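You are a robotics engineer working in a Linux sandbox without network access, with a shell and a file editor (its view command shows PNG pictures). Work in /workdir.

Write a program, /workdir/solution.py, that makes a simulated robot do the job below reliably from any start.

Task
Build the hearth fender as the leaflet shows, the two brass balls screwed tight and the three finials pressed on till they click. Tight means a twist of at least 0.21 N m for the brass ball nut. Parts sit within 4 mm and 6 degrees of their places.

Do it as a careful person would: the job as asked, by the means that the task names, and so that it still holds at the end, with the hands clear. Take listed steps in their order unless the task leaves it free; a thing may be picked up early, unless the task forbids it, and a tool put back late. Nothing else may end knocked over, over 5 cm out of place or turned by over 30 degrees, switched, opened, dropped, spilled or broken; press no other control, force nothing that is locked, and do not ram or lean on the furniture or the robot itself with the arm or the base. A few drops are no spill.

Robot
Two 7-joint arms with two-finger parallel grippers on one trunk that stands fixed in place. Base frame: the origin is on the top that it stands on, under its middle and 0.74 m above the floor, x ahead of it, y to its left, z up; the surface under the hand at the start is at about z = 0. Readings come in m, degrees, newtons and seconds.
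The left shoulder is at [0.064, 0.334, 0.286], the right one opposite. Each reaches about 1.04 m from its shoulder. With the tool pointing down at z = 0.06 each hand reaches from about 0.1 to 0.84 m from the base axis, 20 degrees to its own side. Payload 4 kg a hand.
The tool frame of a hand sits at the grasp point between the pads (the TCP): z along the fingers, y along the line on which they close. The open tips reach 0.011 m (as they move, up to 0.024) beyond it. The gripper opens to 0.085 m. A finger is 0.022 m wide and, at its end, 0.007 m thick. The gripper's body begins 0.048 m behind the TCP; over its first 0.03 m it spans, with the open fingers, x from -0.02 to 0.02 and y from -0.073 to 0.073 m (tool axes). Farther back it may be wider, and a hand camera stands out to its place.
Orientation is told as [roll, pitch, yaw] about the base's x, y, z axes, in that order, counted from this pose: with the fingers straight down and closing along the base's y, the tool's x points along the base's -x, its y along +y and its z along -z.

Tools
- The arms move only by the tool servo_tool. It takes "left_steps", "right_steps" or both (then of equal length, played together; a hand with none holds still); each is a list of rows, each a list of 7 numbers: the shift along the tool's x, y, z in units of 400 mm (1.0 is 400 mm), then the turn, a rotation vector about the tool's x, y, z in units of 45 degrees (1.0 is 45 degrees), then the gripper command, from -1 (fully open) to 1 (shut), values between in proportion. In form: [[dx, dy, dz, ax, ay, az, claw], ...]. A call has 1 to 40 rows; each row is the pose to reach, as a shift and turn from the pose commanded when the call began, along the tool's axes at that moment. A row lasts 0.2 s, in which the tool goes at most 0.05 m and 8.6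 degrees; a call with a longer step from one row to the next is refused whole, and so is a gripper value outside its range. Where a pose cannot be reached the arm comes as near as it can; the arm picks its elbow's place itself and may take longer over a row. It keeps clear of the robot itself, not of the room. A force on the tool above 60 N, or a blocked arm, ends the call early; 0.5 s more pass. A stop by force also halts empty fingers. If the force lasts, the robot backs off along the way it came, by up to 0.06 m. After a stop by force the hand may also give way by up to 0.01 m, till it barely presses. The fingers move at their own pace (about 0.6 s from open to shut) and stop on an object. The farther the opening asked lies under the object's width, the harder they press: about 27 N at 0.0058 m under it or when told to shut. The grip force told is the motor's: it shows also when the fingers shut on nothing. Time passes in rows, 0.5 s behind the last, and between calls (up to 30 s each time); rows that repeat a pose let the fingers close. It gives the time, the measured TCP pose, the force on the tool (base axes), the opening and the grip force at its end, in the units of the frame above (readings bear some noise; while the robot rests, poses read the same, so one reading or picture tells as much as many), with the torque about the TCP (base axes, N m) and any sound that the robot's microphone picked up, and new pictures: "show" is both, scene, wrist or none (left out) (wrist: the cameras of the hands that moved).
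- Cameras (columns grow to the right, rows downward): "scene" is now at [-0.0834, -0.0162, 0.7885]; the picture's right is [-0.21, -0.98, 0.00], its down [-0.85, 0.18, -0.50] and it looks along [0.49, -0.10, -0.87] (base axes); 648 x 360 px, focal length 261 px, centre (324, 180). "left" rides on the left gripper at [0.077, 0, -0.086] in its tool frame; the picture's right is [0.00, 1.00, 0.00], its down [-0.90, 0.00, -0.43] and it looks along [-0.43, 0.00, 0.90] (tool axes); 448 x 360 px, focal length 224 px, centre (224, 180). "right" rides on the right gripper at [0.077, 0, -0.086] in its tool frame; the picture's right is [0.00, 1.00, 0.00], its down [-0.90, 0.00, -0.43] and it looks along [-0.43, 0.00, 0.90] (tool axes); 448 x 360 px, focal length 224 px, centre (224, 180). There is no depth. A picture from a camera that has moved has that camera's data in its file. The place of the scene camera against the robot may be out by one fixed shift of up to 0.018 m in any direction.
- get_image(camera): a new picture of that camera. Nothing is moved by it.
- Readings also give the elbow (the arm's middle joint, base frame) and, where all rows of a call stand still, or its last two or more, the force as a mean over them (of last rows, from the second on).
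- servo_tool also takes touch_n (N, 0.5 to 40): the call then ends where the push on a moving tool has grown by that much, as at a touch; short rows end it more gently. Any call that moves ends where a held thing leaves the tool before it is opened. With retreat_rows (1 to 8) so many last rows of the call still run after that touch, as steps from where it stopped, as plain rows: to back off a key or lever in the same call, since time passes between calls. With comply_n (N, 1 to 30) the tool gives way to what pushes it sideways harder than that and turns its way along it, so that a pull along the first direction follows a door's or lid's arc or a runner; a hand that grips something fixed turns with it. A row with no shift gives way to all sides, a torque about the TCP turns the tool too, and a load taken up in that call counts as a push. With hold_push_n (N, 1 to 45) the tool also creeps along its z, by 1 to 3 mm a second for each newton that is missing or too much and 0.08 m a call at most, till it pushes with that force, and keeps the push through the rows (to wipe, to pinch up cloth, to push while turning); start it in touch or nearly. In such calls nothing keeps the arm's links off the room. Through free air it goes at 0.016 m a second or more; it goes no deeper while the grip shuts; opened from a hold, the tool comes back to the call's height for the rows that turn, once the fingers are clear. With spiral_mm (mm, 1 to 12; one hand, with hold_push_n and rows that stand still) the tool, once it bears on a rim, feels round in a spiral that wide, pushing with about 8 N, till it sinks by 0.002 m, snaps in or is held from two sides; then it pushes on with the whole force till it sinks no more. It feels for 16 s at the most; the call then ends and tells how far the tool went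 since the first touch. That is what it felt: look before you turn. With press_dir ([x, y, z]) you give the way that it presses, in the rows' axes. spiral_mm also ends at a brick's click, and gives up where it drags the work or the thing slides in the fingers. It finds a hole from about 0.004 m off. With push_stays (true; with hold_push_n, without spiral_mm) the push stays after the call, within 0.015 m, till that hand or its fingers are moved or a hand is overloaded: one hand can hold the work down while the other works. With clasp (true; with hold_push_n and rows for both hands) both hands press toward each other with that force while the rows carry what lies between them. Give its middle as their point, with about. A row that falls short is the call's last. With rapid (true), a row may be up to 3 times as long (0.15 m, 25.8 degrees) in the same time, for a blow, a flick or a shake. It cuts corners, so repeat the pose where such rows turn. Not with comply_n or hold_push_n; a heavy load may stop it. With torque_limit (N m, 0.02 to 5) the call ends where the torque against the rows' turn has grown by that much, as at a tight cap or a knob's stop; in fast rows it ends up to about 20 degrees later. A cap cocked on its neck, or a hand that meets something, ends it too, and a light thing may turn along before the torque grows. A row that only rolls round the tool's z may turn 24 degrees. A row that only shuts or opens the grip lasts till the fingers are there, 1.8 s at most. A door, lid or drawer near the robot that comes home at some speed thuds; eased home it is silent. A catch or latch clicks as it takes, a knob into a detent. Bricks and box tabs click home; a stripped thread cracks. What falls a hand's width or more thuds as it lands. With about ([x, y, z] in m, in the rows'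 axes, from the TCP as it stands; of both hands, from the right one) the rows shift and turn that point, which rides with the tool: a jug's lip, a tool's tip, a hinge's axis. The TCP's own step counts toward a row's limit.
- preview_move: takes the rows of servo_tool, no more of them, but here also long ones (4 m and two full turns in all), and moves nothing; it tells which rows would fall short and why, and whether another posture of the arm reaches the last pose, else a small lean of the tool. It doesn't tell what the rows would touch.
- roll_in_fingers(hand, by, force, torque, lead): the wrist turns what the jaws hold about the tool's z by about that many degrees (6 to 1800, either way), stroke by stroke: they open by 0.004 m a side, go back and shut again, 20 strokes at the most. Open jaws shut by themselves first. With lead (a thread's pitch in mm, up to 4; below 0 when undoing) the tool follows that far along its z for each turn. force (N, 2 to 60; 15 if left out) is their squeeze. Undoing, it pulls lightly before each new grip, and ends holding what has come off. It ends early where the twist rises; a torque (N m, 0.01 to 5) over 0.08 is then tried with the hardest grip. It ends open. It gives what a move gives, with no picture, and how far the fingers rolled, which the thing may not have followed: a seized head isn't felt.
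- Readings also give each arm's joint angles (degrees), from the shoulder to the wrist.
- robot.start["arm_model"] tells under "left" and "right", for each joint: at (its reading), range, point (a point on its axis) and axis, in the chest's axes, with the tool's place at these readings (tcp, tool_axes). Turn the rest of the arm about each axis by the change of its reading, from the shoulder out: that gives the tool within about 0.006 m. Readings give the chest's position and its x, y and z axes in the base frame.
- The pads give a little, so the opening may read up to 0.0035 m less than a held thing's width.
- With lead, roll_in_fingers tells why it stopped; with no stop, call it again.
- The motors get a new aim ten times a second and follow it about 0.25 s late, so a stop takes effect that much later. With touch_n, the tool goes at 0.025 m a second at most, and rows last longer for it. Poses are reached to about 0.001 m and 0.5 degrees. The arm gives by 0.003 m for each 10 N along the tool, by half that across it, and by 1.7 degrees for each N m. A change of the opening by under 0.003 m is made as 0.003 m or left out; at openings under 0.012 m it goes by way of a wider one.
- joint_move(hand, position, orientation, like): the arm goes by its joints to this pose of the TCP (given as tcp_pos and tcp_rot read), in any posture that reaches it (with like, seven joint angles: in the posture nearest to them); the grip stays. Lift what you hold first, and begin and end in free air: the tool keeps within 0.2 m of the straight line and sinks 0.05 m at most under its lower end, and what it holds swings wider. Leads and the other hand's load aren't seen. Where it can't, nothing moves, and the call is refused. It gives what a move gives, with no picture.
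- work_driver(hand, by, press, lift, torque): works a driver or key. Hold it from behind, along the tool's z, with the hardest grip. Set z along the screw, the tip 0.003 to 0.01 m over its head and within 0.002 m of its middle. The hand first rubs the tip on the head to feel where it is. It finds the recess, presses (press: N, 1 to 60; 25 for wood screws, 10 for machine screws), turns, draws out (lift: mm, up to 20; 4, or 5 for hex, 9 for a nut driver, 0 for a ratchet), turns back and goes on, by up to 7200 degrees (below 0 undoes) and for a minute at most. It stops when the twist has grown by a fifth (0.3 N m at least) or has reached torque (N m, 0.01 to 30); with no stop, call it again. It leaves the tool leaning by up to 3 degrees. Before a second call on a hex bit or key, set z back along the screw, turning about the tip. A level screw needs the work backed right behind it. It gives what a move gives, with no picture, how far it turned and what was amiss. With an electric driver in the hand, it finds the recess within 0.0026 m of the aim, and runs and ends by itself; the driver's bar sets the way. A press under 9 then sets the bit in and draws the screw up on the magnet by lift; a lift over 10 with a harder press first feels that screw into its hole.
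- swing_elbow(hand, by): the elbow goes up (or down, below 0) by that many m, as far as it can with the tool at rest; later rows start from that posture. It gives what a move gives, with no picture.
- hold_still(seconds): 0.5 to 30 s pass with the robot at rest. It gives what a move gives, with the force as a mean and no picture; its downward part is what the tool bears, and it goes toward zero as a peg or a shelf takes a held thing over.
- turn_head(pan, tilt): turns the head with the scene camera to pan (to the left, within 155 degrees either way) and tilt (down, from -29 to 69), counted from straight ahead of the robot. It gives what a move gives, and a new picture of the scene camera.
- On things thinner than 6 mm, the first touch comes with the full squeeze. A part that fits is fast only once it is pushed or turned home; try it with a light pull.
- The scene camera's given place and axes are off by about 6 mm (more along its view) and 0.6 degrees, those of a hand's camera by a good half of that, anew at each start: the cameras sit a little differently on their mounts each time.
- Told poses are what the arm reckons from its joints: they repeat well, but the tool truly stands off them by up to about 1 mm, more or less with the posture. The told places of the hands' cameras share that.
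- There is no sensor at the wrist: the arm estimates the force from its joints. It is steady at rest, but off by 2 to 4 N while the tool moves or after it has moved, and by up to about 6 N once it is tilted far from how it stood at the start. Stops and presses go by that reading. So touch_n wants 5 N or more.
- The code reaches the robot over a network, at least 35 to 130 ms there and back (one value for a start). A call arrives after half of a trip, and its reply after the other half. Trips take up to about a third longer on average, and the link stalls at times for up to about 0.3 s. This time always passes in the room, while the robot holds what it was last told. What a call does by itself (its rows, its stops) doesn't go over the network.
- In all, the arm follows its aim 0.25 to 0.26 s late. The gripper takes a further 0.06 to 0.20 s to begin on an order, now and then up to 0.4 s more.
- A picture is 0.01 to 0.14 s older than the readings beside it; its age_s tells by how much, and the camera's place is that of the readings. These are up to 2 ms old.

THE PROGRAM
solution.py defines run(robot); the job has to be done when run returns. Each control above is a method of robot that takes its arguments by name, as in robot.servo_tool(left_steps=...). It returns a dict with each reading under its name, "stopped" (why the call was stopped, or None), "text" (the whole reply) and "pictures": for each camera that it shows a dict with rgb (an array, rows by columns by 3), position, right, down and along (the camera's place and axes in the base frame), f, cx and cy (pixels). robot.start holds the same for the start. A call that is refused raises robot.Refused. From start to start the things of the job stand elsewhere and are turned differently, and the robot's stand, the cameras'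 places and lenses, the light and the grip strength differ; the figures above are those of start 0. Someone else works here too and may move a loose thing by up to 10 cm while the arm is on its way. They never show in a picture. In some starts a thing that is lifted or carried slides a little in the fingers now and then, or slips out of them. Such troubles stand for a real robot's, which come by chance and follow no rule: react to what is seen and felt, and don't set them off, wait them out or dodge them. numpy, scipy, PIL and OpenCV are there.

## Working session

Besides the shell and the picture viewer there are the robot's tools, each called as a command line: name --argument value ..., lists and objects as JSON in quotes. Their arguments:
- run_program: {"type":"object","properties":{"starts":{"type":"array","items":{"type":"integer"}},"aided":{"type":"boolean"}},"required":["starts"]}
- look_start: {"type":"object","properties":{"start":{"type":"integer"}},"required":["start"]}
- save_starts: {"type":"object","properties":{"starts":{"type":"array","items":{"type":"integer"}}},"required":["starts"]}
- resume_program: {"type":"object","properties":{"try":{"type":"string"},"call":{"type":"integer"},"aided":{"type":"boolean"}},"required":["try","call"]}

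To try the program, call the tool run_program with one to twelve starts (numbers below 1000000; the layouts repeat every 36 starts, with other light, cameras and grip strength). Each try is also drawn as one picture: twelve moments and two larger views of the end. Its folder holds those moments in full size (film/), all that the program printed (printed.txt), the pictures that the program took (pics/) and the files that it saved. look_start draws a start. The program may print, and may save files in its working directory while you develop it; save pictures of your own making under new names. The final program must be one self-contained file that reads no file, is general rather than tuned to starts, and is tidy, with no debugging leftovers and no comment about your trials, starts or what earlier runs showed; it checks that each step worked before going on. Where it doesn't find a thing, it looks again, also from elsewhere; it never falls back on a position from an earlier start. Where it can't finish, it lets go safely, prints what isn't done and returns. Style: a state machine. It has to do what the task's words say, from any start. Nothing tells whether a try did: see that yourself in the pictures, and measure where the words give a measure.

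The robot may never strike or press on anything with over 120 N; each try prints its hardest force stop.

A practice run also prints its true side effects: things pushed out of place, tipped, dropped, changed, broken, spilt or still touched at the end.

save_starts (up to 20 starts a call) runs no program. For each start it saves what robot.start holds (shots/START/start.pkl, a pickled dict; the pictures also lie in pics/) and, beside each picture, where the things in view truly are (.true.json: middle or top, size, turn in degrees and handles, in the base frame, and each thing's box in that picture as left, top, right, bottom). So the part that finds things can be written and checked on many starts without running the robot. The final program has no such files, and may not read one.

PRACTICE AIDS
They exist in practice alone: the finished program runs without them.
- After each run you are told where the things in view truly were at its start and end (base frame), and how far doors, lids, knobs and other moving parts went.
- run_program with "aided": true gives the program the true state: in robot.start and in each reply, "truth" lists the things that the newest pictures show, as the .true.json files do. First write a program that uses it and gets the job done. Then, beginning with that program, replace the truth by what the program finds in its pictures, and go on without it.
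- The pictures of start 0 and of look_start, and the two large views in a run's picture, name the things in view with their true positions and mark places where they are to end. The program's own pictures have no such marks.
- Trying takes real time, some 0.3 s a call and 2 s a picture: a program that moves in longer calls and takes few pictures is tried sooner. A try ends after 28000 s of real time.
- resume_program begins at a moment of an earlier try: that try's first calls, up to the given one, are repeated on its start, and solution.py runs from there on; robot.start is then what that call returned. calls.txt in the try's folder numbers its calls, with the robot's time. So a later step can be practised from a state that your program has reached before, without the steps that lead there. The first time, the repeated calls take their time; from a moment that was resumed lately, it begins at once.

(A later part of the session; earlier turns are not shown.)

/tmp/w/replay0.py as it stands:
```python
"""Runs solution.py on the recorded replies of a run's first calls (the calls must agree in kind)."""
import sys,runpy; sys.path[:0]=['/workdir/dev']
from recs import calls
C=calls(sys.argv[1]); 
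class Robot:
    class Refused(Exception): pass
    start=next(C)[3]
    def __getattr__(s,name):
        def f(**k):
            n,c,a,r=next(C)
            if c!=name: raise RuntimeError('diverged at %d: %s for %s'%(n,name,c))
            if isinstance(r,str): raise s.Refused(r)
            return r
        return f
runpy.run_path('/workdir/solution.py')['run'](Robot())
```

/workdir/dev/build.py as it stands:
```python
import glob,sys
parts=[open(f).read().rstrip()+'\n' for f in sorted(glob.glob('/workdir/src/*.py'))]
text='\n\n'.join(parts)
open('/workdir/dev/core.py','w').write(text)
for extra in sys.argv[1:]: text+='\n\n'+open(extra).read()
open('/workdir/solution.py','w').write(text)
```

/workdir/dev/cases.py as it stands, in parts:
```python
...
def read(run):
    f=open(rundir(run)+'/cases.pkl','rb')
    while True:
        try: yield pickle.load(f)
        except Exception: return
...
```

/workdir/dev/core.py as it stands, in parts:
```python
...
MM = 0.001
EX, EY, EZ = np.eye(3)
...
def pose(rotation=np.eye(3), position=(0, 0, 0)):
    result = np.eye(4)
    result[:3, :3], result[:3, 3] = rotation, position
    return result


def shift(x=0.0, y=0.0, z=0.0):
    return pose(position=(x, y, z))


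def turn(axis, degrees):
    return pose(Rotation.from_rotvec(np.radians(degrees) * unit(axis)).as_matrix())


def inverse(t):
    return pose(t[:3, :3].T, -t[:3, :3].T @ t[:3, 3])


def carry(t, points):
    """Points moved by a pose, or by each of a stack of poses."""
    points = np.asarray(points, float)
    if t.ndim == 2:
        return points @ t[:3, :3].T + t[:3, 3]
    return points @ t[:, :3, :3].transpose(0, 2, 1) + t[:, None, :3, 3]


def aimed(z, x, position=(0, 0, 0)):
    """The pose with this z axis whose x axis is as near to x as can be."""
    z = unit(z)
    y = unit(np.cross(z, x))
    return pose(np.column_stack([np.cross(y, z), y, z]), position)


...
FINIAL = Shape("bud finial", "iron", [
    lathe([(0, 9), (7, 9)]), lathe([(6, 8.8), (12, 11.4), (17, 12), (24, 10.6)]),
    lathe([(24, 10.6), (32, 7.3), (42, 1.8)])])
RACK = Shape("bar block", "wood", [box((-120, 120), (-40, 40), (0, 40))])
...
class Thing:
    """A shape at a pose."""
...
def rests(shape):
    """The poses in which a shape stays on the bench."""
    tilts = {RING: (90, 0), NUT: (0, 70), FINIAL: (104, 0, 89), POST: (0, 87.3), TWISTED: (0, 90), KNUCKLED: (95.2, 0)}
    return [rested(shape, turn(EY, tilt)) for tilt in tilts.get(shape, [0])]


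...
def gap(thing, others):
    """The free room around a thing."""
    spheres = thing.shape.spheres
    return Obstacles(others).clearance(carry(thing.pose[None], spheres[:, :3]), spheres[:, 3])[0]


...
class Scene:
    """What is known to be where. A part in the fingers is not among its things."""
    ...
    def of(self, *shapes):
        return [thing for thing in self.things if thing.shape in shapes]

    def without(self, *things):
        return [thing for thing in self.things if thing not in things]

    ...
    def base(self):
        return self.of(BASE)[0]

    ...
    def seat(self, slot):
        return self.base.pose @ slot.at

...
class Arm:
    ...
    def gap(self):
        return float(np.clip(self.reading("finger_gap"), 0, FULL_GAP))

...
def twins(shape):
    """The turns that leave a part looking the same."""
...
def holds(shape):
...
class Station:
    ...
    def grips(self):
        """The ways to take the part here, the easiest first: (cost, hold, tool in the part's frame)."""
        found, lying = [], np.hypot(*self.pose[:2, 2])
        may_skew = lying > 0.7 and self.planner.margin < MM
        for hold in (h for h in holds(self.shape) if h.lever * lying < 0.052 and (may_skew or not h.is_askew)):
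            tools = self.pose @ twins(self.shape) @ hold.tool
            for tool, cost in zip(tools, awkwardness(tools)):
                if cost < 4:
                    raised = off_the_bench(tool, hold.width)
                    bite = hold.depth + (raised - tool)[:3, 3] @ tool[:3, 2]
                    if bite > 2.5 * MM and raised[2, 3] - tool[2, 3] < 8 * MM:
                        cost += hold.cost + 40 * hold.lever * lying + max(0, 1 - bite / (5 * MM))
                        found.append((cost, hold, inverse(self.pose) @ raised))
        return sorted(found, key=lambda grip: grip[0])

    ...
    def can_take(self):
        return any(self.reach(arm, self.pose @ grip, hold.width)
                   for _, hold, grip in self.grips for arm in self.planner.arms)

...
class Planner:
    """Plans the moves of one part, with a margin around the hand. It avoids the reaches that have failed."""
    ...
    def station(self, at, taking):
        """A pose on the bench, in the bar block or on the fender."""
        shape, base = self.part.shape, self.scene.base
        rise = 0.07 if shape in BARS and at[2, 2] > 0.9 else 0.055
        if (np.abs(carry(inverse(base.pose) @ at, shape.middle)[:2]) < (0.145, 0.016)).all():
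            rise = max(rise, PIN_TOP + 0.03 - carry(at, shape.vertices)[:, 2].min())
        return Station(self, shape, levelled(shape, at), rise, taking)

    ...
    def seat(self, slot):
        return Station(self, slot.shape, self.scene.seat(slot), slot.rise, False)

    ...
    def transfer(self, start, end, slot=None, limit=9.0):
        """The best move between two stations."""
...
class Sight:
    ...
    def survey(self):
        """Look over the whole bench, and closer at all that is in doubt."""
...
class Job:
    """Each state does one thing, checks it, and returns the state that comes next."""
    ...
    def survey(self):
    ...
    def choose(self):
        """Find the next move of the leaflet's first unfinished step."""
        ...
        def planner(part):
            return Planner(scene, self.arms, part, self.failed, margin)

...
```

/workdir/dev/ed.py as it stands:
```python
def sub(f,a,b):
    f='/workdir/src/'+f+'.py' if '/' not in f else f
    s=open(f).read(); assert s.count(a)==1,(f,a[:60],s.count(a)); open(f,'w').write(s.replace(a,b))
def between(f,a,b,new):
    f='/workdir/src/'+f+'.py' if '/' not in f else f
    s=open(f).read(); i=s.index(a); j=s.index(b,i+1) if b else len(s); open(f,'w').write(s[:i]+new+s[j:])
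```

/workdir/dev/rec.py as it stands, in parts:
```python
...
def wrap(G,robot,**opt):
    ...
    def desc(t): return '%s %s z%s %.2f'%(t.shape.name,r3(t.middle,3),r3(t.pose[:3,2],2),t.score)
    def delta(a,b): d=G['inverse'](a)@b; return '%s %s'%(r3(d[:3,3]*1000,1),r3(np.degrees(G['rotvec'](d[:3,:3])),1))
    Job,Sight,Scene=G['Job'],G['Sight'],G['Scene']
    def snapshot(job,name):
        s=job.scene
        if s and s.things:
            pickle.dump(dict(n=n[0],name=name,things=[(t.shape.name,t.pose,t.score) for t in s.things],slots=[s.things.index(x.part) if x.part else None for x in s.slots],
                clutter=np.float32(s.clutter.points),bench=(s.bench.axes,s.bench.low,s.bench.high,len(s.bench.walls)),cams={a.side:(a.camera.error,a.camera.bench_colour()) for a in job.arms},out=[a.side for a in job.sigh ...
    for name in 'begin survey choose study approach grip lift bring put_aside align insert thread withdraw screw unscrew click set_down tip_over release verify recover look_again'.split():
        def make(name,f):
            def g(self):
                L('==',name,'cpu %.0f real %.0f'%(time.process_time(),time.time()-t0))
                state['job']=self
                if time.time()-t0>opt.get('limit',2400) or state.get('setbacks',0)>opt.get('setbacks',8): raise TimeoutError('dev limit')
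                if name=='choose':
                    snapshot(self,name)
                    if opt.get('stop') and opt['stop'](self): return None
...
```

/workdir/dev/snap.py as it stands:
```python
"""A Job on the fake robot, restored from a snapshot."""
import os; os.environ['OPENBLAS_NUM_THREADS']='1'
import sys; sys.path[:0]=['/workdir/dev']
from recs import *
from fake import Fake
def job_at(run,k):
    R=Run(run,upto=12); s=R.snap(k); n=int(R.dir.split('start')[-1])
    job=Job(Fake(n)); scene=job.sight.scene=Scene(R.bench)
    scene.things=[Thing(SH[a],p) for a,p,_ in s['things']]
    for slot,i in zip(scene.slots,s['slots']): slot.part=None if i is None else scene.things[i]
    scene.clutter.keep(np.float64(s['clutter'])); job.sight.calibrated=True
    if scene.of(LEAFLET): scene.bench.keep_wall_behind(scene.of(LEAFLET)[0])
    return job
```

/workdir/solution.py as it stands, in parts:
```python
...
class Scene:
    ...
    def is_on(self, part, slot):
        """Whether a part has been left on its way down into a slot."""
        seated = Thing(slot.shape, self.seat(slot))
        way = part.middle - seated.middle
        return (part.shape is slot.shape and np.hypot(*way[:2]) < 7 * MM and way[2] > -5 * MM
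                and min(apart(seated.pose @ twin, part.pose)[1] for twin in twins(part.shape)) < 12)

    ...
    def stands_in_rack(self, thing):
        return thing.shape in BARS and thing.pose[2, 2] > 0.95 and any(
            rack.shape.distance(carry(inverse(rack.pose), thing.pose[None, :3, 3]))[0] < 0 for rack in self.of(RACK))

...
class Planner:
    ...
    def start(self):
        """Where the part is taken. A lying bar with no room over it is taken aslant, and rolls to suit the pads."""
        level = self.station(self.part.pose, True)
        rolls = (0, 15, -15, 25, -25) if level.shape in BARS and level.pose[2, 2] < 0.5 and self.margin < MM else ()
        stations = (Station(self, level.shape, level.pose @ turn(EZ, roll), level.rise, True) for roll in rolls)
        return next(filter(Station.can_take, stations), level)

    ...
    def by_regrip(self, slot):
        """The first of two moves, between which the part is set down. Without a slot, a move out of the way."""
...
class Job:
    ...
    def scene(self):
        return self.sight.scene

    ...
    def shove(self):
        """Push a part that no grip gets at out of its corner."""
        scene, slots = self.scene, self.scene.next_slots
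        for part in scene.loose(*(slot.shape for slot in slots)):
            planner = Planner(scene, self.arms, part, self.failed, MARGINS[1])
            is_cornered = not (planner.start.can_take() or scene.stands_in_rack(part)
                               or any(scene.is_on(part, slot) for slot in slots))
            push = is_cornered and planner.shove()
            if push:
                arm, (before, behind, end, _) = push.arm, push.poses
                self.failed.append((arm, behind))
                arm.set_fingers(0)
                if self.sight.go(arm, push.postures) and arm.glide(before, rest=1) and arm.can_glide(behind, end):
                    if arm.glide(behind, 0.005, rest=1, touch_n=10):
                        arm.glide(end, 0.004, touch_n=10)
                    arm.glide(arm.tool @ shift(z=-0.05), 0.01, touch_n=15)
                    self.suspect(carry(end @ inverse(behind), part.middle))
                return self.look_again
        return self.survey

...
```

```bash
cd /workdir && sed -i "s/'begin survey choose study approach/'begin survey choose study shove approach/" dev/rec.py && cat > dev/x_corner.py <<'EOF'
def run(robot):
    def make(robot):
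        job=Job(robot); choose=job.choose; st=dict(stage=0,done=[],plant=['beam','corner','rack'],planted=[],phantoms=[])
        loose,missing=Scene.loose,Scene.missing
        Scene.missing=lambda s,shape:missing(s,shape)+sum(t.shape is shape for t in st['phantoms'] if t in s.things)
        Scene.loose=lambda s,*sh:[t for t in loose(s,*sh) if all(np.linalg.norm(t.middle-p)>0.02 for p in st['done'])]
        def goals(kind,shape):
            sc=job.scene; rest=rests(shape)[0]; rest=shift(*-carry(rest,shape.middle)*(1,1,0))@rest
            near=np.sign(carry(inverse(sc.base.pose),np.array([0,0,0]))[1])
            if kind=='beam': return [sc.base.pose@shift(x,near*0.0295,0)@turn(EZ,a)@rest for x in (0,0.02) for a in (0,180)]
            if kind=='corner': return [sc.base.pose@shift(s*0.066,near*0.039,0.009)@turn(EZ,a)@rest for s in (1,-1) for a in (90,270)]
            r=sc.of(RACK)[0].pose
            return [r@shift(x,s*0.0535,0)@turn(EZ,a)@rest for s in (1,-1) for x in (0,0.05) for a in (0,180)]
        def choose2():
            sc=job.scene
            if st['stage']==0:
                for slot in sc.slots:
                    if slot.step<8: slot.part=Thing(slot.shape,sc.seat(slot)); st['phantoms'].append(slot.part)
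                st['stage']=1
            if st['stage']==1:
                if not job.studied.issuperset(sc.loose(FINIAL)): return job.study
                while st['plant']:
                    kind=st['plant'].pop(0)
                    for part in sc.loose(FINIAL):
                        if any(np.linalg.norm(part.middle-p)<0.04 for p in st['planted']): continue
                        P=Planner(sc,job.arms,part,[],0.5*MM)
                        for g in goals(kind,FINIAL):
                            m=P.transfer(P.start,P.station(g,False),None,14)
                            if m:
                                LOG('PLANT',kind,'askew',m.hold.is_askew,round(m.hold.width*1000),np.round(g[:3,3],3)); st['planted'].append(carry(g,FINIAL.middle)); job.move=m
                                return job.approach
                    LOG('PLANT none',kind)
                sc.things+=st['phantoms']; st['stage']=2
            while True:
                if not sc.loose(FINIAL): LOG('ALL RETRIEVED',len(st['done'])); return None
                r=choose()
                if r==job.approach and job.move.slot:
                    LOG('RETRIEVED',np.round(job.move.part.middle,3)); st['done'].append(job.move.part.middle); job.detours=0; job.failed=[]; continue
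                if r==job.approach: LOG('ASKEW',job.move.hold.is_askew,round(job.move.hold.width*1000),'rel',np.round(carry(inverse(sc.base.pose),job.move.part.middle),3))
                if r==job.survey: return None
                return r
        job.choose=choose2; survey=job.survey
        job.survey=lambda:survey() if st['stage']==0 else None
        return job
    wrap(globals(),robot,make=make,limit=2700,setbacks=6)
EOF
python3 dev/build.py dev/rec.py dev/x_corner.py && cd /tmp/w/t && timeout 500 python3 /tmp/w/replay0.py 024_start218 2>&1 | tail -5; grep -n "PLANT\|Trace\|Error" log.txt | head
```

```text
    if c!=name: raise RuntimeError('diverged at %d: %s for %s'%(n,name,c))
                ^^^^^^^^^^^^^^^^^^^^^^^^^^^^^^^^^^^^^^^^^^^^^^^^^^^^^^^^^^
RuntimeError: diverged at 75: joint_move for servo_tool

placed 13 setbacks 0 cpu 75 real 74 calls 75 mem 445
97:Traceback (most recent call last):
134:    if c!=name: raise RuntimeError('diverged at %d: %s for %s'%(n,name,c))
136:RuntimeError: diverged at 75: joint_move for servo_tool
```

run_program --starts '[218,223,226,227]' --aided true

```text
start 218: the program ran to its end; ended at 300 s after 113 calls; force stops 0; side effects: fender knob is still touched; picture: runs/025_start218/film.png
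truly, at the start (base frame, m): fender base middle [0.381, -0.323, 0.023], turned -90.0 degrees; collared post middle [0.382, 0.07, 0.106], turned -99.0 degrees; twisted bar middle [0.389, 0.118, 0.106], turned -99.0 degrees; knuckled bar middle [0.156, -0.042, 0.013], turned 179.0 degrees; twisted bar middle [0.367, -0.025, 0.106], turned -99.0 degrees; collared post middle [0.375, 0.023, 0.106], turned -99.0 degrees; channel rail middle [0.235, -0.285, 0.006], turned -90.0 degrees; brass rail middle [0.511, -0.197, 0.004], turned -89.0 degrees; forged ring middle [0.281, -0.3, 0.023], turned -82.0 degrees; forged ring middle [0.52, -0.572, 0.023], turned -149.0 degrees; forged ring middle [0.467, -0.632, 0.023], turned -147.0 degrees; forged ring middle [0.358, -0.663, 0.023], turned -111.0 degrees; brass ball nut middle [0.508, -0.5, 0.018], turned 154.0 degrees; bud finial middle [0.169, -0.289, 0.012], turned 77.0 degrees; bud finial middle [0.563, -0.665, 0.012], turned -135.0 degrees; bud finial middle [0.461, -0.759, 0.012], turned 45.0 degrees
truly, at the end (base frame, m): fender base middle [0.381, -0.323, 0.023], turned -90.0 degrees; collared post middle [0.382, 0.07, 0.106], turned -99.0 degrees; twisted bar middle [0.389, 0.118, 0.106], turned -99.0 degrees; knuckled bar middle [0.156, -0.042, 0.013], turned 179.0 degrees; twisted bar middle [0.367, -0.025, 0.106], turned -99.0 degrees; collared post middle [0.375, 0.023, 0.106], turned -99.0 degrees; channel rail middle [0.235, -0.285, 0.006], turned -90.0 degrees; brass rail middle [0.511, -0.197, 0.004], turned -89.0 degrees; forged ring middle [0.281, -0.3, 0.023], turned -82.0 degrees; forged ring middle [0.52, -0.572, 0.023], turned -149.0 degrees; forged ring middle [0.467, -0.632, 0.023],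 turned -147.0 degrees; brass ball nut middle [0.508, -0.5, 0.018], turned 154.0 degrees; bud finial middle [0.169, -0.289, 0.012], turned 77.0 degrees; bud finial middle [0.341, -0.157, 0.075], turned 175.0 degrees; brass ball nut middle [0.416, -0.512, 0.018], turned 57.0 degrees; bar block middle [0.375, 0.023, 0.02], turned -99.0 degrees
m,p); e=note(arm,'side')
    ~~~~^^^^^^^^^^^^^^
  File "solution.py", line 2917, in keep
    things=[(t.shape.name,t.pose) for t in s.things],slots=[s.things.index(x.part) if x.part else None for x in s.slots],q=[a.q for a in state['job'].arms],
                                                            ~~~~~~~~~~~~~~^^^^^^^^
ValueError: <<run_path>.Thing object at 0x7f8f0f343ef0> is not in list

placed 13 setbacks 0 cpu 87 real 439 calls 113 mem 438

start 223: the program ran to its end; ended at 351 s after 120 calls; force stops 0; side effects: fender knob is still touched; picture: runs/025_start223/film.png
truly, at the start (base frame, m): fender base middle [0.36, 0.065, 0.023], turned -90.0 degrees; collared post middle [0.355, 0.42, 0.106], turned -97.0 degrees; twisted bar middle [0.361, 0.467, 0.106], turned -97.0 degrees; knuckled bar middle [0.468, 0.334, 0.013], turned 4.0 degrees; twisted bar middle [0.344, 0.324, 0.106], turned -97.0 degrees; collared post middle [0.349, 0.372, 0.106], turned -97.0 degrees; channel rail middle [0.236, 0.221, 0.006], turned -95.0 degrees; brass rail middle [0.463, 0.079, 0.004], turned -91.0 degrees; forged ring middle [0.158, -0.171, 0.023], turned 0.0 degrees; forged ring middle [0.513, -0.036, 0.023], turned -105.0 degrees; forged ring middle [0.126, 0.05, 0.023], turned 67.0 degrees; forged ring middle [0.436, -0.242, 0.023], turned 45.0 degrees; brass ball nut middle [0.088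, -0.231, 0.018], turned -77.0 degrees; bud finial middle [0.434, -0.137, 0.012], turned -126.0 degrees; bud finial middle [0.364, -0.27, 0.012], turned 9.0 degrees; bud finial middle [0.232, -0.09, 0.012], turned 132.0 degrees
truly, at the end (base frame, m): fender base middle [0.36, 0.065, 0.023], turned -90.0 degrees; collared post middle [0.355, 0.42, 0.106], turned -97.0 degrees; twisted bar middle [0.361, 0.467, 0.106], turned -97.0 degrees; knuckled bar middle [0.468, 0.334, 0.013], turned 4.0 degrees; twisted bar middle [0.344, 0.324, 0.106], turned -97.0 degrees; collared post middle [0.349, 0.372, 0.106], turned -97.0 degrees; channel rail middle [0.236, 0.221, 0.006], turned -95.0 degrees; brass rail middle [0.463, 0.079, 0.004], turned -91.0 degrees; forged ring middle [0.158, -0.171, 0.023], turned 0.0 degrees; forged ring middle [0.513, -0.036, 0.023], turned -105.0 degrees; forged ring middle [0.126, 0.05, 0.023], turned 67.0 degrees; forged ring middle [0.436, -0.242, 0.023], turned 45.0 degrees; brass ball nut middle [0.088, -0.231, 0.018], turned -77.0 degrees; bud finial middle [0.434, -0.137, 0.012], turned -126.0 degrees; bud finial middle [0.222, 0.129, 0.076], turned 172.0 degrees; bud finial middle [0.232, -0.09, 0.012], turned 132.0 degrees
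m,p); e=note(arm,'side')
    ~~~~^^^^^^^^^^^^^^
  File "solution.py", line 2917, in keep
    things=[(t.shape.name,t.pose) for t in s.things],slots=[s.things.index(x.part) if x.part else None for x in s.slots],q=[a.q for a in state['job'].arms],
                                                            ~~~~~~~~~~~~~~^^^^^^^^
ValueError: <<run_path>.Thing object at 0x7fa99650f710> is not in list

placed 13 setbacks 0 cpu 128 real 510 calls 120 mem 414

start 226: the program ran to its end; ended at 328 s after 111 calls; force stops 0; side effects: fender knob is still touched; picture: runs/025_start226/film.png
truly, at the start (base frame, m): fender base middle [0.354, 0.175, 0.023], turned -94.0 degrees; collared post middle [0.271, 0.525, 0.106], turned -96.0 degrees; knuckled bar middle [0.452, 0.373, 0.013], turned -37.0 degrees; twisted bar middle [0.262, 0.43, 0.106], turned -96.0 degrees; collared post middle [0.266, 0.478, 0.106], turned -96.0 degrees; channel rail middle [0.241, 0.161, 0.006], turned -91.0 degrees; brass rail middle [0.49, 0.224, 0.004], turned -96.0 degrees; forged ring middle [0.594, -0.193, 0.023], turned -47.0 degrees; forged ring middle [0.179, 0.01, 0.023], turned 149.0 degrees; forged ring middle [0.143, -0.279, 0.023], turned 6.0 degrees; forged ring middle [0.315, -0.301, 0.023], turned -16.0 degrees; brass ball nut middle [0.445, -0.163, 0.018], turned -12.0 degrees; bud finial middle [0.366, -0.058, 0.012], turned 95.0 degrees; bud finial middle [0.078, 0.108, 0.012], turned -52.0 degrees; bud finial middle [0.111, -0.094, 0.012], turned -19.0 degrees; brass ball nut middle [0.331, -0.166, 0.018], turned -77.0 degrees
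truly, at the end (base frame, m): fender base middle [0.354, 0.175, 0.023], turned -94.0 degrees; collared post middle [0.271, 0.525, 0.106], turned -96.0 degrees; knuckled bar middle [0.452, 0.373, 0.013], turned -37.0 degrees; twisted bar middle [0.262, 0.43, 0.106], turned -96.0 degrees; collared post middle [0.266, 0.478, 0.106], turned -96.0 degrees; channel rail middle [0.241, 0.161, 0.006], turned -91.0 degrees; brass rail middle [0.49, 0.224, 0.004], turned -96.0 degrees; forged ring middle [0.594, -0.193, 0.023], turned -47.0 degrees; forged ring middle [0.179, 0.01, 0.023], turned 149.0 degrees; forged ring middle [0.143, -0.279, 0.023], turned 6.0 degrees; forged ring middle [0.315, -0.301, 0.023], turned -16.0 degrees; brass ball nut middle [0.445, -0.163, 0.018], turned -12.0 degrees; bud finial middle [0.366, -0.058, 0.012], turned 95.0 degrees; bud finial middle [0.078, 0.108, 0.012], turned -52.0 degrees; bud finial middle [0.273, 0.147, 0.076], turned 44.0 degrees; brass ball nut middle [0.331, -0.166, 0.018], turned -77.0 degrees
m,p); e=note(arm,'side')
    ~~~~^^^^^^^^^^^^^^
  File "solution.py", line 2917, in keep
    things=[(t.shape.name,t.pose) for t in s.things],slots=[s.things.index(x.part) if x.part else None for x in s.slots],q=[a.q for a in state['job'].arms],
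                                                            ~~~~~~~~~~~~~~^^^^^^^^
ValueError: <<run_path>.Thing object at 0x7efdee4cebd0> is not in list

placed 13 setbacks 0 cpu 100 real 477 calls 111 mem 383

start 227: the program ran to its end; ended at 321 s after 113 calls; force stops 0; side effects: fender knob is still touched; picture: runs/025_start227/film.png
truly, at the start (base frame, m): fender base middle [0.341, -0.227, 0.023], turned -93.0 degrees; collared post middle [0.335, 0.115, 0.106], turned -113.0 degrees; twisted bar middle [0.353, 0.159, 0.106], turned -113.0 degrees; knuckled bar middle [0.44, 0.044, 0.013], turned 177.0 degrees; twisted bar middle [0.297, 0.026, 0.106], turned -113.0 degrees; collared post middle [0.316, 0.071, 0.106], turned -113.0 degrees; channel rail middle [0.203, -0.288, 0.006], turned -86.0 degrees; brass rail middle [0.515, -0.155, 0.004], turned -90.0 degrees; forged ring middle [0.558, -0.521, 0.023], turned -7.0 degrees; forged ring middle [0.342, -0.588, 0.023], turned -70.0 degrees; brass ball nut middle [0.436, -0.429, 0.018], turned 71.0 degrees; bud finial middle [0.427, -0.604, 0.012], turned -11.0 degrees; bud finial middle [0.174, -0.687, 0.012], turned -77.0 degrees; bud finial middle [0.339, -0.733, 0.012], turned -150.0 degrees; ring block middle [0.27, -0.535, 0.008], turned -90.0 degrees; bar block middle [0.316, 0.071, 0.02], turned -113.0 degrees
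truly, at the end (base frame, m): fender base middle [0.341, -0.227, 0.023], turned -93.0 degrees; collared post middle [0.335, 0.115, 0.106], turned -113.0 degrees; twisted bar middle [0.353, 0.159, 0.106], turned -113.0 degrees; knuckled bar middle [0.44, 0.044, 0.013], turned 177.0 degrees; twisted bar middle [0.297, 0.026, 0.106], turned -113.0 degrees; collared post middle [0.316, 0.071, 0.106], turned -113.0 degrees; channel rail middle [0.203, -0.288, 0.006], turned -86.0 degrees; brass rail middle [0.515, -0.155, 0.004], turned -90.0 degrees; forged ring middle [0.192, -0.477, 0.023], turned 116.0 degrees; forged ring middle [0.342, -0.588, 0.023], turned -70.0 degrees; brass ball nut middle [0.436, -0.429, 0.018], turned 71.0 degrees; bud finial middle [0.427, -0.604, 0.012], turned -11.0 degrees; bud finial middle [0.201, -0.292, 0.075], turned 45.0 degrees; bud finial middle [0.339, -0.733, 0.012], turned -150.0 degrees; brass ball nut middle [0.173, -0.573, 0.018], turned 22.0 degrees; ring block middle [0.27, -0.535, 0.008], turned -90.0 degrees
m,p); e=note(arm,'side')
    ~~~~^^^^^^^^^^^^^^
  File "solution.py", line 2917, in keep
    things=[(t.shape.name,t.pose) for t in s.things],slots=[s.things.index(x.part) if x.part else None for x in s.slots],q=[a.q for a in state['job'].arms],
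                                                            ~~~~~~~~~~~~~~^^^^^^^^
ValueError: <<run_path>.Thing object at 0x7fe7838a76b0> is not in list

placed 13 setbacks 0 cpu 92 real 456 calls 113 mem 448
```

```bash
cd /workdir && sed -i 's/s.things.index(x.part) if x.part else None/s.things.index(x.part) if x.part in s.things else None/g' dev/rec.py && grep -n "things.index" dev/rec.py | wc -l && python3 dev/build.py dev/rec.py dev/x_corner.py && grep -h "PLANT" runs/025*/log.txt; cd /tmp/w/t && timeout 560 python3 /tmp/w/replay0.py 025_start218 2>&1 | tail -4; rm -rf /workdir/runs/025*/pics
```

```text
2
PLANT none beam
PLANT corner askew False 24 [ 0.361 -0.257  0.025]
PLANT none beam
PLANT corner askew False 24 [0.341 0.13  0.025]
PLANT none beam
PLANT corner askew False 24 [0.289 0.113 0.025]
PLANT none beam
PLANT corner askew False 24 [ 0.279 -0.291  0.025]
               ~~~^^^^^^^^^^^^^^^^^^^^^^^^^^^^^^^^^^^^^^^^^^^^^^^^^^^^^^^^^^^^^^^^^^^^^^^^^^^^^^^^^^^^
RuntimeError: generator raised StopIteration

placed 13 setbacks 0 cpu 87 real 86 calls 114 mem 446
```

```bash
cd /workdir && cat > /tmp/w/d5.py <<'EOF'
import sys,time; sys.path[:0]=['/workdir/dev','/tmp/w']
from snap import *
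np.set_printoptions(precision=3,suppress=True,linewidth=150)
job=job_at(sys.argv[1],0); sc=job.scene; shape=FINIAL
rest=rests(shape)[0]; rest=shift(*-carry(rest,shape.middle)*(1,1,0))@rest
near=np.sign(carry(inverse(sc.base.pose),np.array([0,0,0]))[1])
for y in (0.0295,0.031,0.033):
  g=sc.base.pose@shift(0,near*y,0)@rest
  for part in sc.loose(FINIAL):
    P=Planner(sc,job.arms,part,[],0.5*MM)
    m=P.transfer(P.start,P.station(g,False),None,14)
    print(y,part.pose[:3,2],gap(Thing(shape,g),sc.without(part)),P.station(g,True).can_take(),m and (m.hold.is_askew,m.hold.width,m.cost))
EOF
python3 /tmp/w/d5.py 024_start218
```

```text
0.0295 [ 0.776  0.582 -0.242] 0.0015001528172577138 False None
0.0295 [-0.46  -0.854 -0.242] 0.0015001528172577138 False None
0.0295 [-0.733 -0.68   0.017] 0.0015001528172577138 False None
0.031 [ 0.776  0.582 -0.242] 0.003000076411547943 False None
0.031 [-0.46  -0.854 -0.242] 0.003000076411547943 False None
0.031 [-0.733 -0.68   0.017] 0.003000076411547943 False (True, np.float64(0.04200000000000001), np.float64(8.28706445118032))
0.033 [ 0.776  0.582 -0.242] 0.005000045847302416 False None
0.033 [-0.46  -0.854 -0.242] 0.005000045847302416 False None
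0.033 [-0.733 -0.68   0.017] 0.005000045847302416 False (True, np.float64(0.04200000000000001), np.float64(8.291037355529138))
```

```bash
cd /workdir && cat > /tmp/w/e4.py <<'EOF'
import sys; sys.path[:0]=['/workdir/dev']
from ed import *
sub('f_plans','''        may_skew = lying > 0.7 and self.planner.margin < MM
        for hold in (h for h in holds(self.shape) if h.lever * lying < 0.052 and (may_skew or not h.is_askew)):
            tools = self.pose @ twins(self.shape) @ hold.tool
''','''        may_skew, middle = lying > 0.7 and self.planner.margin < MM, self.shape.middle
        flat = aimed(self.pose[:3, 2] * (1, 1, 0), -EZ, carry(self.pose, middle)) @ shift(*-middle)
        for hold in (h for h in holds(self.shape) if h.lever * lying < 0.052 and (may_skew or not h.is_askew)):
            tools = (flat if hold.is_askew else self.pose) @ twins(self.shape) @ hold.tool
''')
EOF
python3 /tmp/w/e4.py; python3 dev/build.py dev/rec.py dev/x_corner.py; python3 /tmp/w/d5.py 024_start218; for r in 218 223 226 227; do python3 /tmp/w/mc1.py 024_start$r "bud finial" 40 q > /tmp/w/mc_f$r.txt 2>&1 & done; wait; cat /tmp/w/mc_f*.txt | sed 's/array//g; s/024_start//' | cut -c1-200
```

```text
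0.0295 [ 0.776  0.582 -0.242] 0.0015001528172577138 True None
0.0295 [-0.46  -0.854 -0.242] 0.0015001528172577138 True (True, np.float64(0.04200000000000001), np.float64(5.075279119948142))
0.0295 [-0.733 -0.68   0.017] 0.0015001528172577138 True None
0.031 [ 0.776  0.582 -0.242] 0.003000076411547943 True (True, np.float64(0.04200000000000001), np.float64(6.130939777565118))
0.031 [-0.46  -0.854 -0.242] 0.003000076411547943 True (True, np.float64(0.04200000000000001), np.float64(4.957142056141155))
0.031 [-0.733 -0.68   0.017] 0.003000076411547943 True None
0.033 [ 0.776  0.582 -0.242] 0.005000045847302416 True (True, np.float64(0.04200000000000001), np.float64(6.299332790816662))
0.033 [-0.46  -0.854 -0.242] 0.005000045847302416 True (True, np.float64(0.04200000000000001), np.float64(4.714636614159866))
0.033 [-0.733 -0.68   0.017] 0.005000045847302416 True None
   can_take False ways 10 shove ('left', ([ 0.337, -0.259,  0.032]), ([ 0.5  , -0.5  , -0.707]), ([-0.016, -0.059,  0.   ])) rel [0.019 0.037 0.011]
218 bud finial [ 0.341 -0.3    0.011] fender base 23s NONE
   can_take False ways 10 shove ('right', ([ 0.417, -0.363,  0.033]), ([-0.41 ,  0.   , -0.912]), ([0.   , 0.065, 0.   ])) rel [-0.013 -0.029  0.011]
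218 bud finial [ 0.408 -0.331  0.011] fender base 27s NONE
   can_take False ways 14 shove None rel [-0.023  0.257  0.012]
218 bud finial [ 0.122 -0.342  0.012] link 18s NONE
   can_take False ways 13 shove ('right', ([ 0.543, -0.236,  0.041]), ([ 0.29 ,  0.29 , -0.912]), ([-0.017, -0.065,  0.   ])) rel [ 0.054 -0.162  0.011]
218 bud finial [ 0.54  -0.264  0.011] leaflet 20s NONE
   can_take False ways 9 shove ('left', ([ 0.338, -0.362,  0.038]), ([ 0.5  , -0.5  , -0.707]), ([-0.017,  0.065,  0.   ])) rel [-0.023  0.038  0.012]
218 bud finial [ 0.341 -0.341  0.012] fender base 21s NONE
   can_take False ways 9 shove ('left', ([ 0.341, -0.377,  0.033]), ([ 0.41 ,  0.   , -0.912]), ([0.   , 0.066, 0.   ])) rel [-0.027  0.028  0.011]
218 bud finial [ 0.35  -0.345  0.011] fender base 28s NONE
   can_take False ways 13 shove ('left', ([ 0.143, -0.292,  0.032]), ([-0.609, -0.609, -0.507]), ([-0.045,  0.045,  0.   ])) rel [0.036 0.274 0.011]
218 bud finial [ 0.105 -0.283  0.011] link 16s NONE
   can_take False ways 13 shove ('left', ([ 0.336, -0.273,  0.032]), ([ 0.5  , -0.5  , -0.707]), ([-0.015, -0.055,  0.   ])) rel [0.009 0.037 0.011]
218 bud finial [ 0.341 -0.31   0.011] fender base 30s NONE
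   can_take False ways 7 shove ('left', ([ 0.315, -0.025,  0.04 ]), ([ 0.707,  0.   , -0.707]), ([-0.016,  0.06 ,  0.   ])) rel [-0.059  0.035  0.011]
223 bud finial [0.324 0.004 0.011] fender base 24s NONE
   can_take False ways 5 shove None rel [0.143 0.031 0.012]
223 bud finial [0.33  0.206 0.012] fender base 18s NONE
   can_take False ways 14 shove ('left', ([ 0.064, -0.036,  0.032]), ([-0.5  ,  0.5  , -0.707]), ([0.034, 0.058, 0.   ])) rel [-0.057  0.289  0.011]
223 bud finial [0.07  0.007 0.011] mast 8s NONE
   can_take False ways 10 shove ('left', ([0.32 , 0.017, 0.033]), ([ 0.41 ,  0.   , -0.912]), ([0.   , 0.065, 0.   ])) rel [-0.015  0.03   0.011]
223 bud finial [0.33  0.048 0.011] fender base 40s NONE
   can_take False ways 13 shove ('left', ([ 0.045, -0.06 ,  0.032]), ([-0.609,  0.609, -0.507]), ([0.048, 0.048, 0.   ])) rel [-0.084  0.302  0.011]
223 bud finial [ 0.057 -0.019  0.011] mast 7s NONE
   can_take False ways 7 shove ('left', ([ 0.32 , -0.026,  0.04 ]), ([ 0.41 ,  0.   , -0.912]), ([0.   , 0.068, 0.   ])) rel [-0.056  0.03   0.012]
223 bud finial [0.329 0.007 0.012] fender base 33s NONE
   can_take False ways 8 shove None rel [-0.064 -0.048  0.012]
223 bud finial [ 0.407 -0.002  0.012] fender base 36s NONE
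   can_take False ways 7 shove ('left', ([0.389, 0.087, 0.041]), ([-0.41 ,  0.   , -0.912]), ([0.015, 0.055, 0.   ])) rel [0.06  0.037 0.011]
226 bud finial [0.385 0.11  0.011] fender base 23s NONE
   can_take False ways 14 shove ('left', ([ 0.066, -0.039,  0.031]), ([-0.5  ,  0.5  , -0.707]), ([0.041, 0.041, 0.   ])) rel [ 0.2   -0.27   0.012]
226 bud finial [ 0.07  -0.01   0.012] mast 5s NONE
   can_take False ways 7 shove ('right', ([0.308, 0.094, 0.04 ]), ([ 0.41 ,  0.   , -0.912]), ([-0.015,  0.055,  0.   ])) rel [ 0.059 -0.037  0.012]
226 bud finial [0.311 0.116 0.012] fender base 15s NONE
   can_take False ways 12 shove ('right', ([0.022, 0.072, 0.03 ]), ([-0.5  , -0.5  , -0.707]), ([ 0.065, -0.017,  0.   ])) rel [ 0.141 -0.298  0.012]
226 bud finial [0.045 0.05  0.012] mast 15s NONE
   can_take False ways 14 shove ('left', ([0.058, 0.246, 0.028]), ([ 0.   ,  0.707, -0.707]), ([0.057, 0.   , 0.   ])) rel [-0.073 -0.272  0.011]
226 bud finial [0.085 0.262 0.011] link 14s NONE
   can_take False ways 14 shove None rel [ 0.114 -0.215  0.012]
227 bud finial [ 0.123 -0.332  0.012] link 16s NONE
   can_take False ways 13 shove None rel [ 0.12  -0.214  0.011]
227 bud finial [ 0.123 -0.339  0.011] link 15s NONE
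   can_take False ways 13 shove ('left', ([ 0.117, -0.268,  0.033]), ([-0.29 , -0.29 , -0.912]), ([ 0.029, -0.05 ,  0.   ])) rel [ 0.077 -0.217  0.012]
227 bud finial [ 0.122 -0.295  0.012] link 18s NONE
   can_take False ways 6 shove None rel [-0.167 -0.069  0.011]
227 bud finial [ 0.281 -0.057  0.011] bar block 23s NONE
   can_take False ways 13 shove ('left', ([ 0.537, -0.201,  0.039]), ([ 0.41 ,  0.   , -0.912]), ([-0.017,  0.064,  0.   ])) rel [-0.07   0.192  0.012]
227 bud finial [ 0.537 -0.166  0.012] leaflet 23s NONE
```

```bash
cd /workdir && cat > /tmp/w/e5.py <<'EOF'
import sys; sys.path[:0]=['/workdir/dev']
from ed import *
sub('h_job','''            is_cornered = not (planner.start.can_take() or scene.stands_in_rack(part)
                               or any(scene.is_on(part, slot) for slot in slots))
''','''            is_cornered = not (scene.stands_in_rack(part) or any(scene.is_on(part, slot) for slot in slots)
                               or planner.by_regrip(None))
''')
EOF
python3 /tmp/w/e5.py; sed -i 's/near\*0.0295/near*0.031/' dev/x_corner.py; python3 dev/build.py dev/rec.py dev/x_corner.py; python3 -c "import ast;ast.parse(open('solution.py').read())"
```

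```text
(no output)
```

run_program --starts '[218,223,226,227]' --aided true

```text
start 218: the program ran to its end; ended at 409 s after 136 calls; force stops 0; side effects: none; picture: runs/026_start218/film.png
truly, at the start (base frame, m): fender base middle [0.381, -0.323, 0.023], turned -90.0 degrees; collared post middle [0.382, 0.07, 0.106], turned -99.0 degrees; twisted bar middle [0.389, 0.118, 0.106], turned -99.0 degrees; knuckled bar middle [0.156, -0.042, 0.013], turned 179.0 degrees; twisted bar middle [0.367, -0.025, 0.106], turned -99.0 degrees; collared post middle [0.375, 0.023, 0.106], turned -99.0 degrees; channel rail middle [0.235, -0.285, 0.006], turned -90.0 degrees; brass rail middle [0.511, -0.197, 0.004], turned -89.0 degrees; forged ring middle [0.281, -0.3, 0.023], turned -82.0 degrees; forged ring middle [0.52, -0.572, 0.023], turned -149.0 degrees; forged ring middle [0.467, -0.632, 0.023], turned -147.0 degrees; forged ring middle [0.358, -0.663, 0.023], turned -111.0 degrees; brass ball nut middle [0.508, -0.5, 0.018], turned 154.0 degrees; bud finial middle [0.169, -0.289, 0.012], turned 77.0 degrees; bud finial middle [0.563, -0.665, 0.012], turned -135.0 degrees; bud finial middle [0.461, -0.759, 0.012], turned 45.0 degrees
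truly, at the end (base frame, m): fender base middle [0.381, -0.323, 0.023], turned -90.0 degrees; collared post middle [0.382, 0.07, 0.106], turned -99.0 degrees; twisted bar middle [0.389, 0.118, 0.106], turned -99.0 degrees; knuckled bar middle [0.156, -0.042, 0.013], turned 179.0 degrees; twisted bar middle [0.367, -0.025, 0.106], turned -99.0 degrees; collared post middle [0.375, 0.023, 0.106], turned -99.0 degrees; channel rail middle [0.235, -0.285, 0.006], turned -90.0 degrees; brass rail middle [0.511, -0.197, 0.004], turned -89.0 degrees; forged ring middle [0.281, -0.3, 0.023], turned -82.0 degrees; forged ring middle [0.52, -0.572, 0.023], turned -149.0 degrees; forged ring middle [0.467, -0.632, 0.023], turned -147.0 degrees; forged ring middle [0.358, -0.663, 0.023], turned -111.0 degrees; brass ball nut middle [0.508, -0.5, 0.018], turned 154.0 degrees; bud finial middle [0.169, -0.289, 0.012], turned 77.0 degrees; bud finial middle [0.341, -0.259, 0.01], turned -124.0 degrees; bud finial middle [0.461, -0.759, 0.012], turned 45.0 degrees
placed 13 setbacks 0 cpu 217 real 710 calls 136 mem 447

start 223: the program ran to its end; ended at 1668 s after 508 calls; force stops 0; side effects: fender base is still touched; picture: runs/026_start223/film.png
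truly, at the start (base frame, m): fender base middle [0.36, 0.065, 0.023], turned -90.0 degrees; collared post middle [0.355, 0.42, 0.106], turned -97.0 degrees; twisted bar middle [0.361, 0.467, 0.106], turned -97.0 degrees; knuckled bar middle [0.468, 0.334, 0.013], turned 4.0 degrees; twisted bar middle [0.344, 0.324, 0.106], turned -97.0 degrees; collared post middle [0.349, 0.372, 0.106], turned -97.0 degrees; channel rail middle [0.236, 0.221, 0.006], turned -95.0 degrees; brass rail middle [0.463, 0.079, 0.004], turned -91.0 degrees; forged ring middle [0.158, -0.171, 0.023], turned 0.0 degrees; forged ring middle [0.513, -0.036, 0.023], turned -105.0 degrees; forged ring middle [0.126, 0.05, 0.023], turned 67.0 degrees; forged ring middle [0.436, -0.242, 0.023], turned 45.0 degrees; brass ball nut middle [0.088, -0.231, 0.018], turned -77.0 degrees; bud finial middle [0.434, -0.137, 0.012], turned -126.0 degrees; bud finial middle [0.364, -0.27, 0.012], turned 9.0 degrees; bud finial middle [0.232, -0.09, 0.012], turned 132.0 degrees
truly, at the end (base frame, m): fender base middle [0.366, 0.064, 0.023], turned -89.0 degrees; collared post middle [0.355, 0.42, 0.106], turned -97.0 degrees; twisted bar middle [0.361, 0.467, 0.106], turned -97.0 degrees; knuckled bar middle [0.468, 0.334, 0.013], turned 4.0 degrees; twisted bar middle [0.344, 0.324, 0.106], turned -97.0 degrees; collared post middle [0.349, 0.372, 0.106], turned -97.0 degrees; channel rail middle [0.236, 0.221, 0.006], turned -95.0 degrees; brass rail middle [0.463, 0.079, 0.004], turned -91.0 degrees; forged ring middle [0.158, -0.171, 0.023], turned 0.0 degrees; forged ring middle [0.513, -0.036, 0.023], turned -105.0 degrees; forged ring middle [0.126, 0.05, 0.023], turned 67.0 degrees;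 forged ring middle [0.436, -0.242, 0.023], turned 45.0 degrees; brass ball nut middle [0.088, -0.231, 0.018], turned -77.0 degrees; bud finial middle [0.292, 0.084, 0.01], turned -136.0 degrees; bud finial middle [0.339, 0.049, 0.01], turned -167.0 degrees; bud finial middle [0.232, -0.09, 0.012], turned 132.0 degrees
dev limit
placed 13 setbacks 7 cpu 643 real 2393 calls 508 mem 414

start 226: the program ran to its end; ended at 776 s after 269 calls; force stops 0; side effects: none; picture: runs/026_start226/film.png
truly, at the start (base frame, m): fender base middle [0.354, 0.175, 0.023], turned -94.0 degrees; collared post middle [0.271, 0.525, 0.106], turned -96.0 degrees; knuckled bar middle [0.452, 0.373, 0.013], turned -37.0 degrees; twisted bar middle [0.262, 0.43, 0.106], turned -96.0 degrees; collared post middle [0.266, 0.478, 0.106], turned -96.0 degrees; channel rail middle [0.241, 0.161, 0.006], turned -91.0 degrees; brass rail middle [0.49, 0.224, 0.004], turned -96.0 degrees; forged ring middle [0.594, -0.193, 0.023], turned -47.0 degrees; forged ring middle [0.179, 0.01, 0.023], turned 149.0 degrees; forged ring middle [0.143, -0.279, 0.023], turned 6.0 degrees; forged ring middle [0.315, -0.301, 0.023], turned -16.0 degrees; brass ball nut middle [0.445, -0.163, 0.018], turned -12.0 degrees; bud finial middle [0.366, -0.058, 0.012], turned 95.0 degrees; bud finial middle [0.078, 0.108, 0.012], turned -52.0 degrees; bud finial middle [0.111, -0.094, 0.012], turned -19.0 degrees; brass ball nut middle [0.331, -0.166, 0.018], turned -77.0 degrees
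truly, at the end (base frame, m): fender base middle [0.354, 0.175, 0.023], turned -94.0 degrees; collared post middle [0.271, 0.525, 0.106], turned -96.0 degrees; twisted bar middle [0.276, 0.573, 0.106], turned -96.0 degrees; knuckled bar middle [0.452, 0.373, 0.013], turned -37.0 degrees; twisted bar middle [0.262, 0.43, 0.106], turned -96.0 degrees; collared post middle [0.266, 0.478, 0.106], turned -96.0 degrees; channel rail middle [0.241, 0.161, 0.006], turned -91.0 degrees; brass rail middle [0.49, 0.224, 0.004], turned -96.0 degrees; forged ring middle [0.594, -0.193, 0.023], turned -47.0 degrees; forged ring middle [0.179, 0.01, 0.023], turned 149.0 degrees; forged ring middle [0.143, -0.279, 0.023], turned 6.0 degrees; forged ring middle [0.315, -0.301, 0.023], turned -16.0 degrees; brass ball nut middle [0.445, -0.163, 0.018], turned -12.0 degrees; bud finial middle [0.366, -0.058, 0.012], turned 95.0 degrees; bud finial middle [0.327, 0.18, 0.01], turned 152.0 degrees; bud finial middle [0.45, -0.001, 0.01], turned 2.0 degrees
placed 13 setbacks 3 cpu 290 real 1158 calls 269 mem 395

start 227: the program ran to its end; ended at 647 s after 213 calls; force stops 0; side effects: none; picture: runs/026_start227/film.png
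truly, at the start (base frame, m): fender base middle [0.341, -0.227, 0.023], turned -93.0 degrees; collared post middle [0.335, 0.115, 0.106], turned -113.0 degrees; twisted bar middle [0.353, 0.159, 0.106], turned -113.0 degrees; knuckled bar middle [0.44, 0.044, 0.013], turned 177.0 degrees; twisted bar middle [0.297, 0.026, 0.106], turned -113.0 degrees; collared post middle [0.316, 0.071, 0.106], turned -113.0 degrees; channel rail middle [0.203, -0.288, 0.006], turned -86.0 degrees; brass rail middle [0.515, -0.155, 0.004], turned -90.0 degrees; forged ring middle [0.558, -0.521, 0.023], turned -7.0 degrees; forged ring middle [0.342, -0.588, 0.023], turned -70.0 degrees; brass ball nut middle [0.436, -0.429, 0.018], turned 71.0 degrees; bud finial middle [0.427, -0.604, 0.012], turned -11.0 degrees; bud finial middle [0.174, -0.687, 0.012], turned -77.0 degrees; bud finial middle [0.339, -0.733, 0.012], turned -150.0 degrees; ring block middle [0.27, -0.535, 0.008], turned -90.0 degrees; bar block middle [0.316, 0.071, 0.02], turned -113.0 degrees
truly, at the end (base frame, m): fender base middle [0.341, -0.227, 0.023], turned -93.0 degrees; collared post middle [0.335, 0.115, 0.106], turned -113.0 degrees; twisted bar middle [0.353, 0.159, 0.106], turned -113.0 degrees; knuckled bar middle [0.44, 0.044, 0.013], turned 177.0 degrees; twisted bar middle [0.297, 0.026, 0.106], turned -113.0 degrees; collared post middle [0.316, 0.071, 0.106], turned -113.0 degrees; channel rail middle [0.203, -0.288, 0.006], turned -86.0 degrees; brass rail middle [0.515, -0.155, 0.004], turned -90.0 degrees; forged ring middle [0.192, -0.477, 0.023], turned 116.0 degrees; forged ring middle [0.558, -0.521, 0.023], turned -7.0 degrees; forged ring middle [0.342, -0.588, 0.023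], turned -70.0 degrees; brass ball nut middle [0.436, -0.429, 0.018], turned 71.0 degrees; bud finial middle [0.427, -0.604, 0.012], turned -11.0 degrees; bud finial middle [0.1, -0.126, 0.01], turned -123.0 degrees; bud finial middle [0.339, -0.733, 0.012], turned -150.0 degrees; brass ball nut middle [0.173, -0.573, 0.018], turned 22.0 degrees
placed 13 setbacks 0 cpu 303 real 1028 calls 213 mem 474
```

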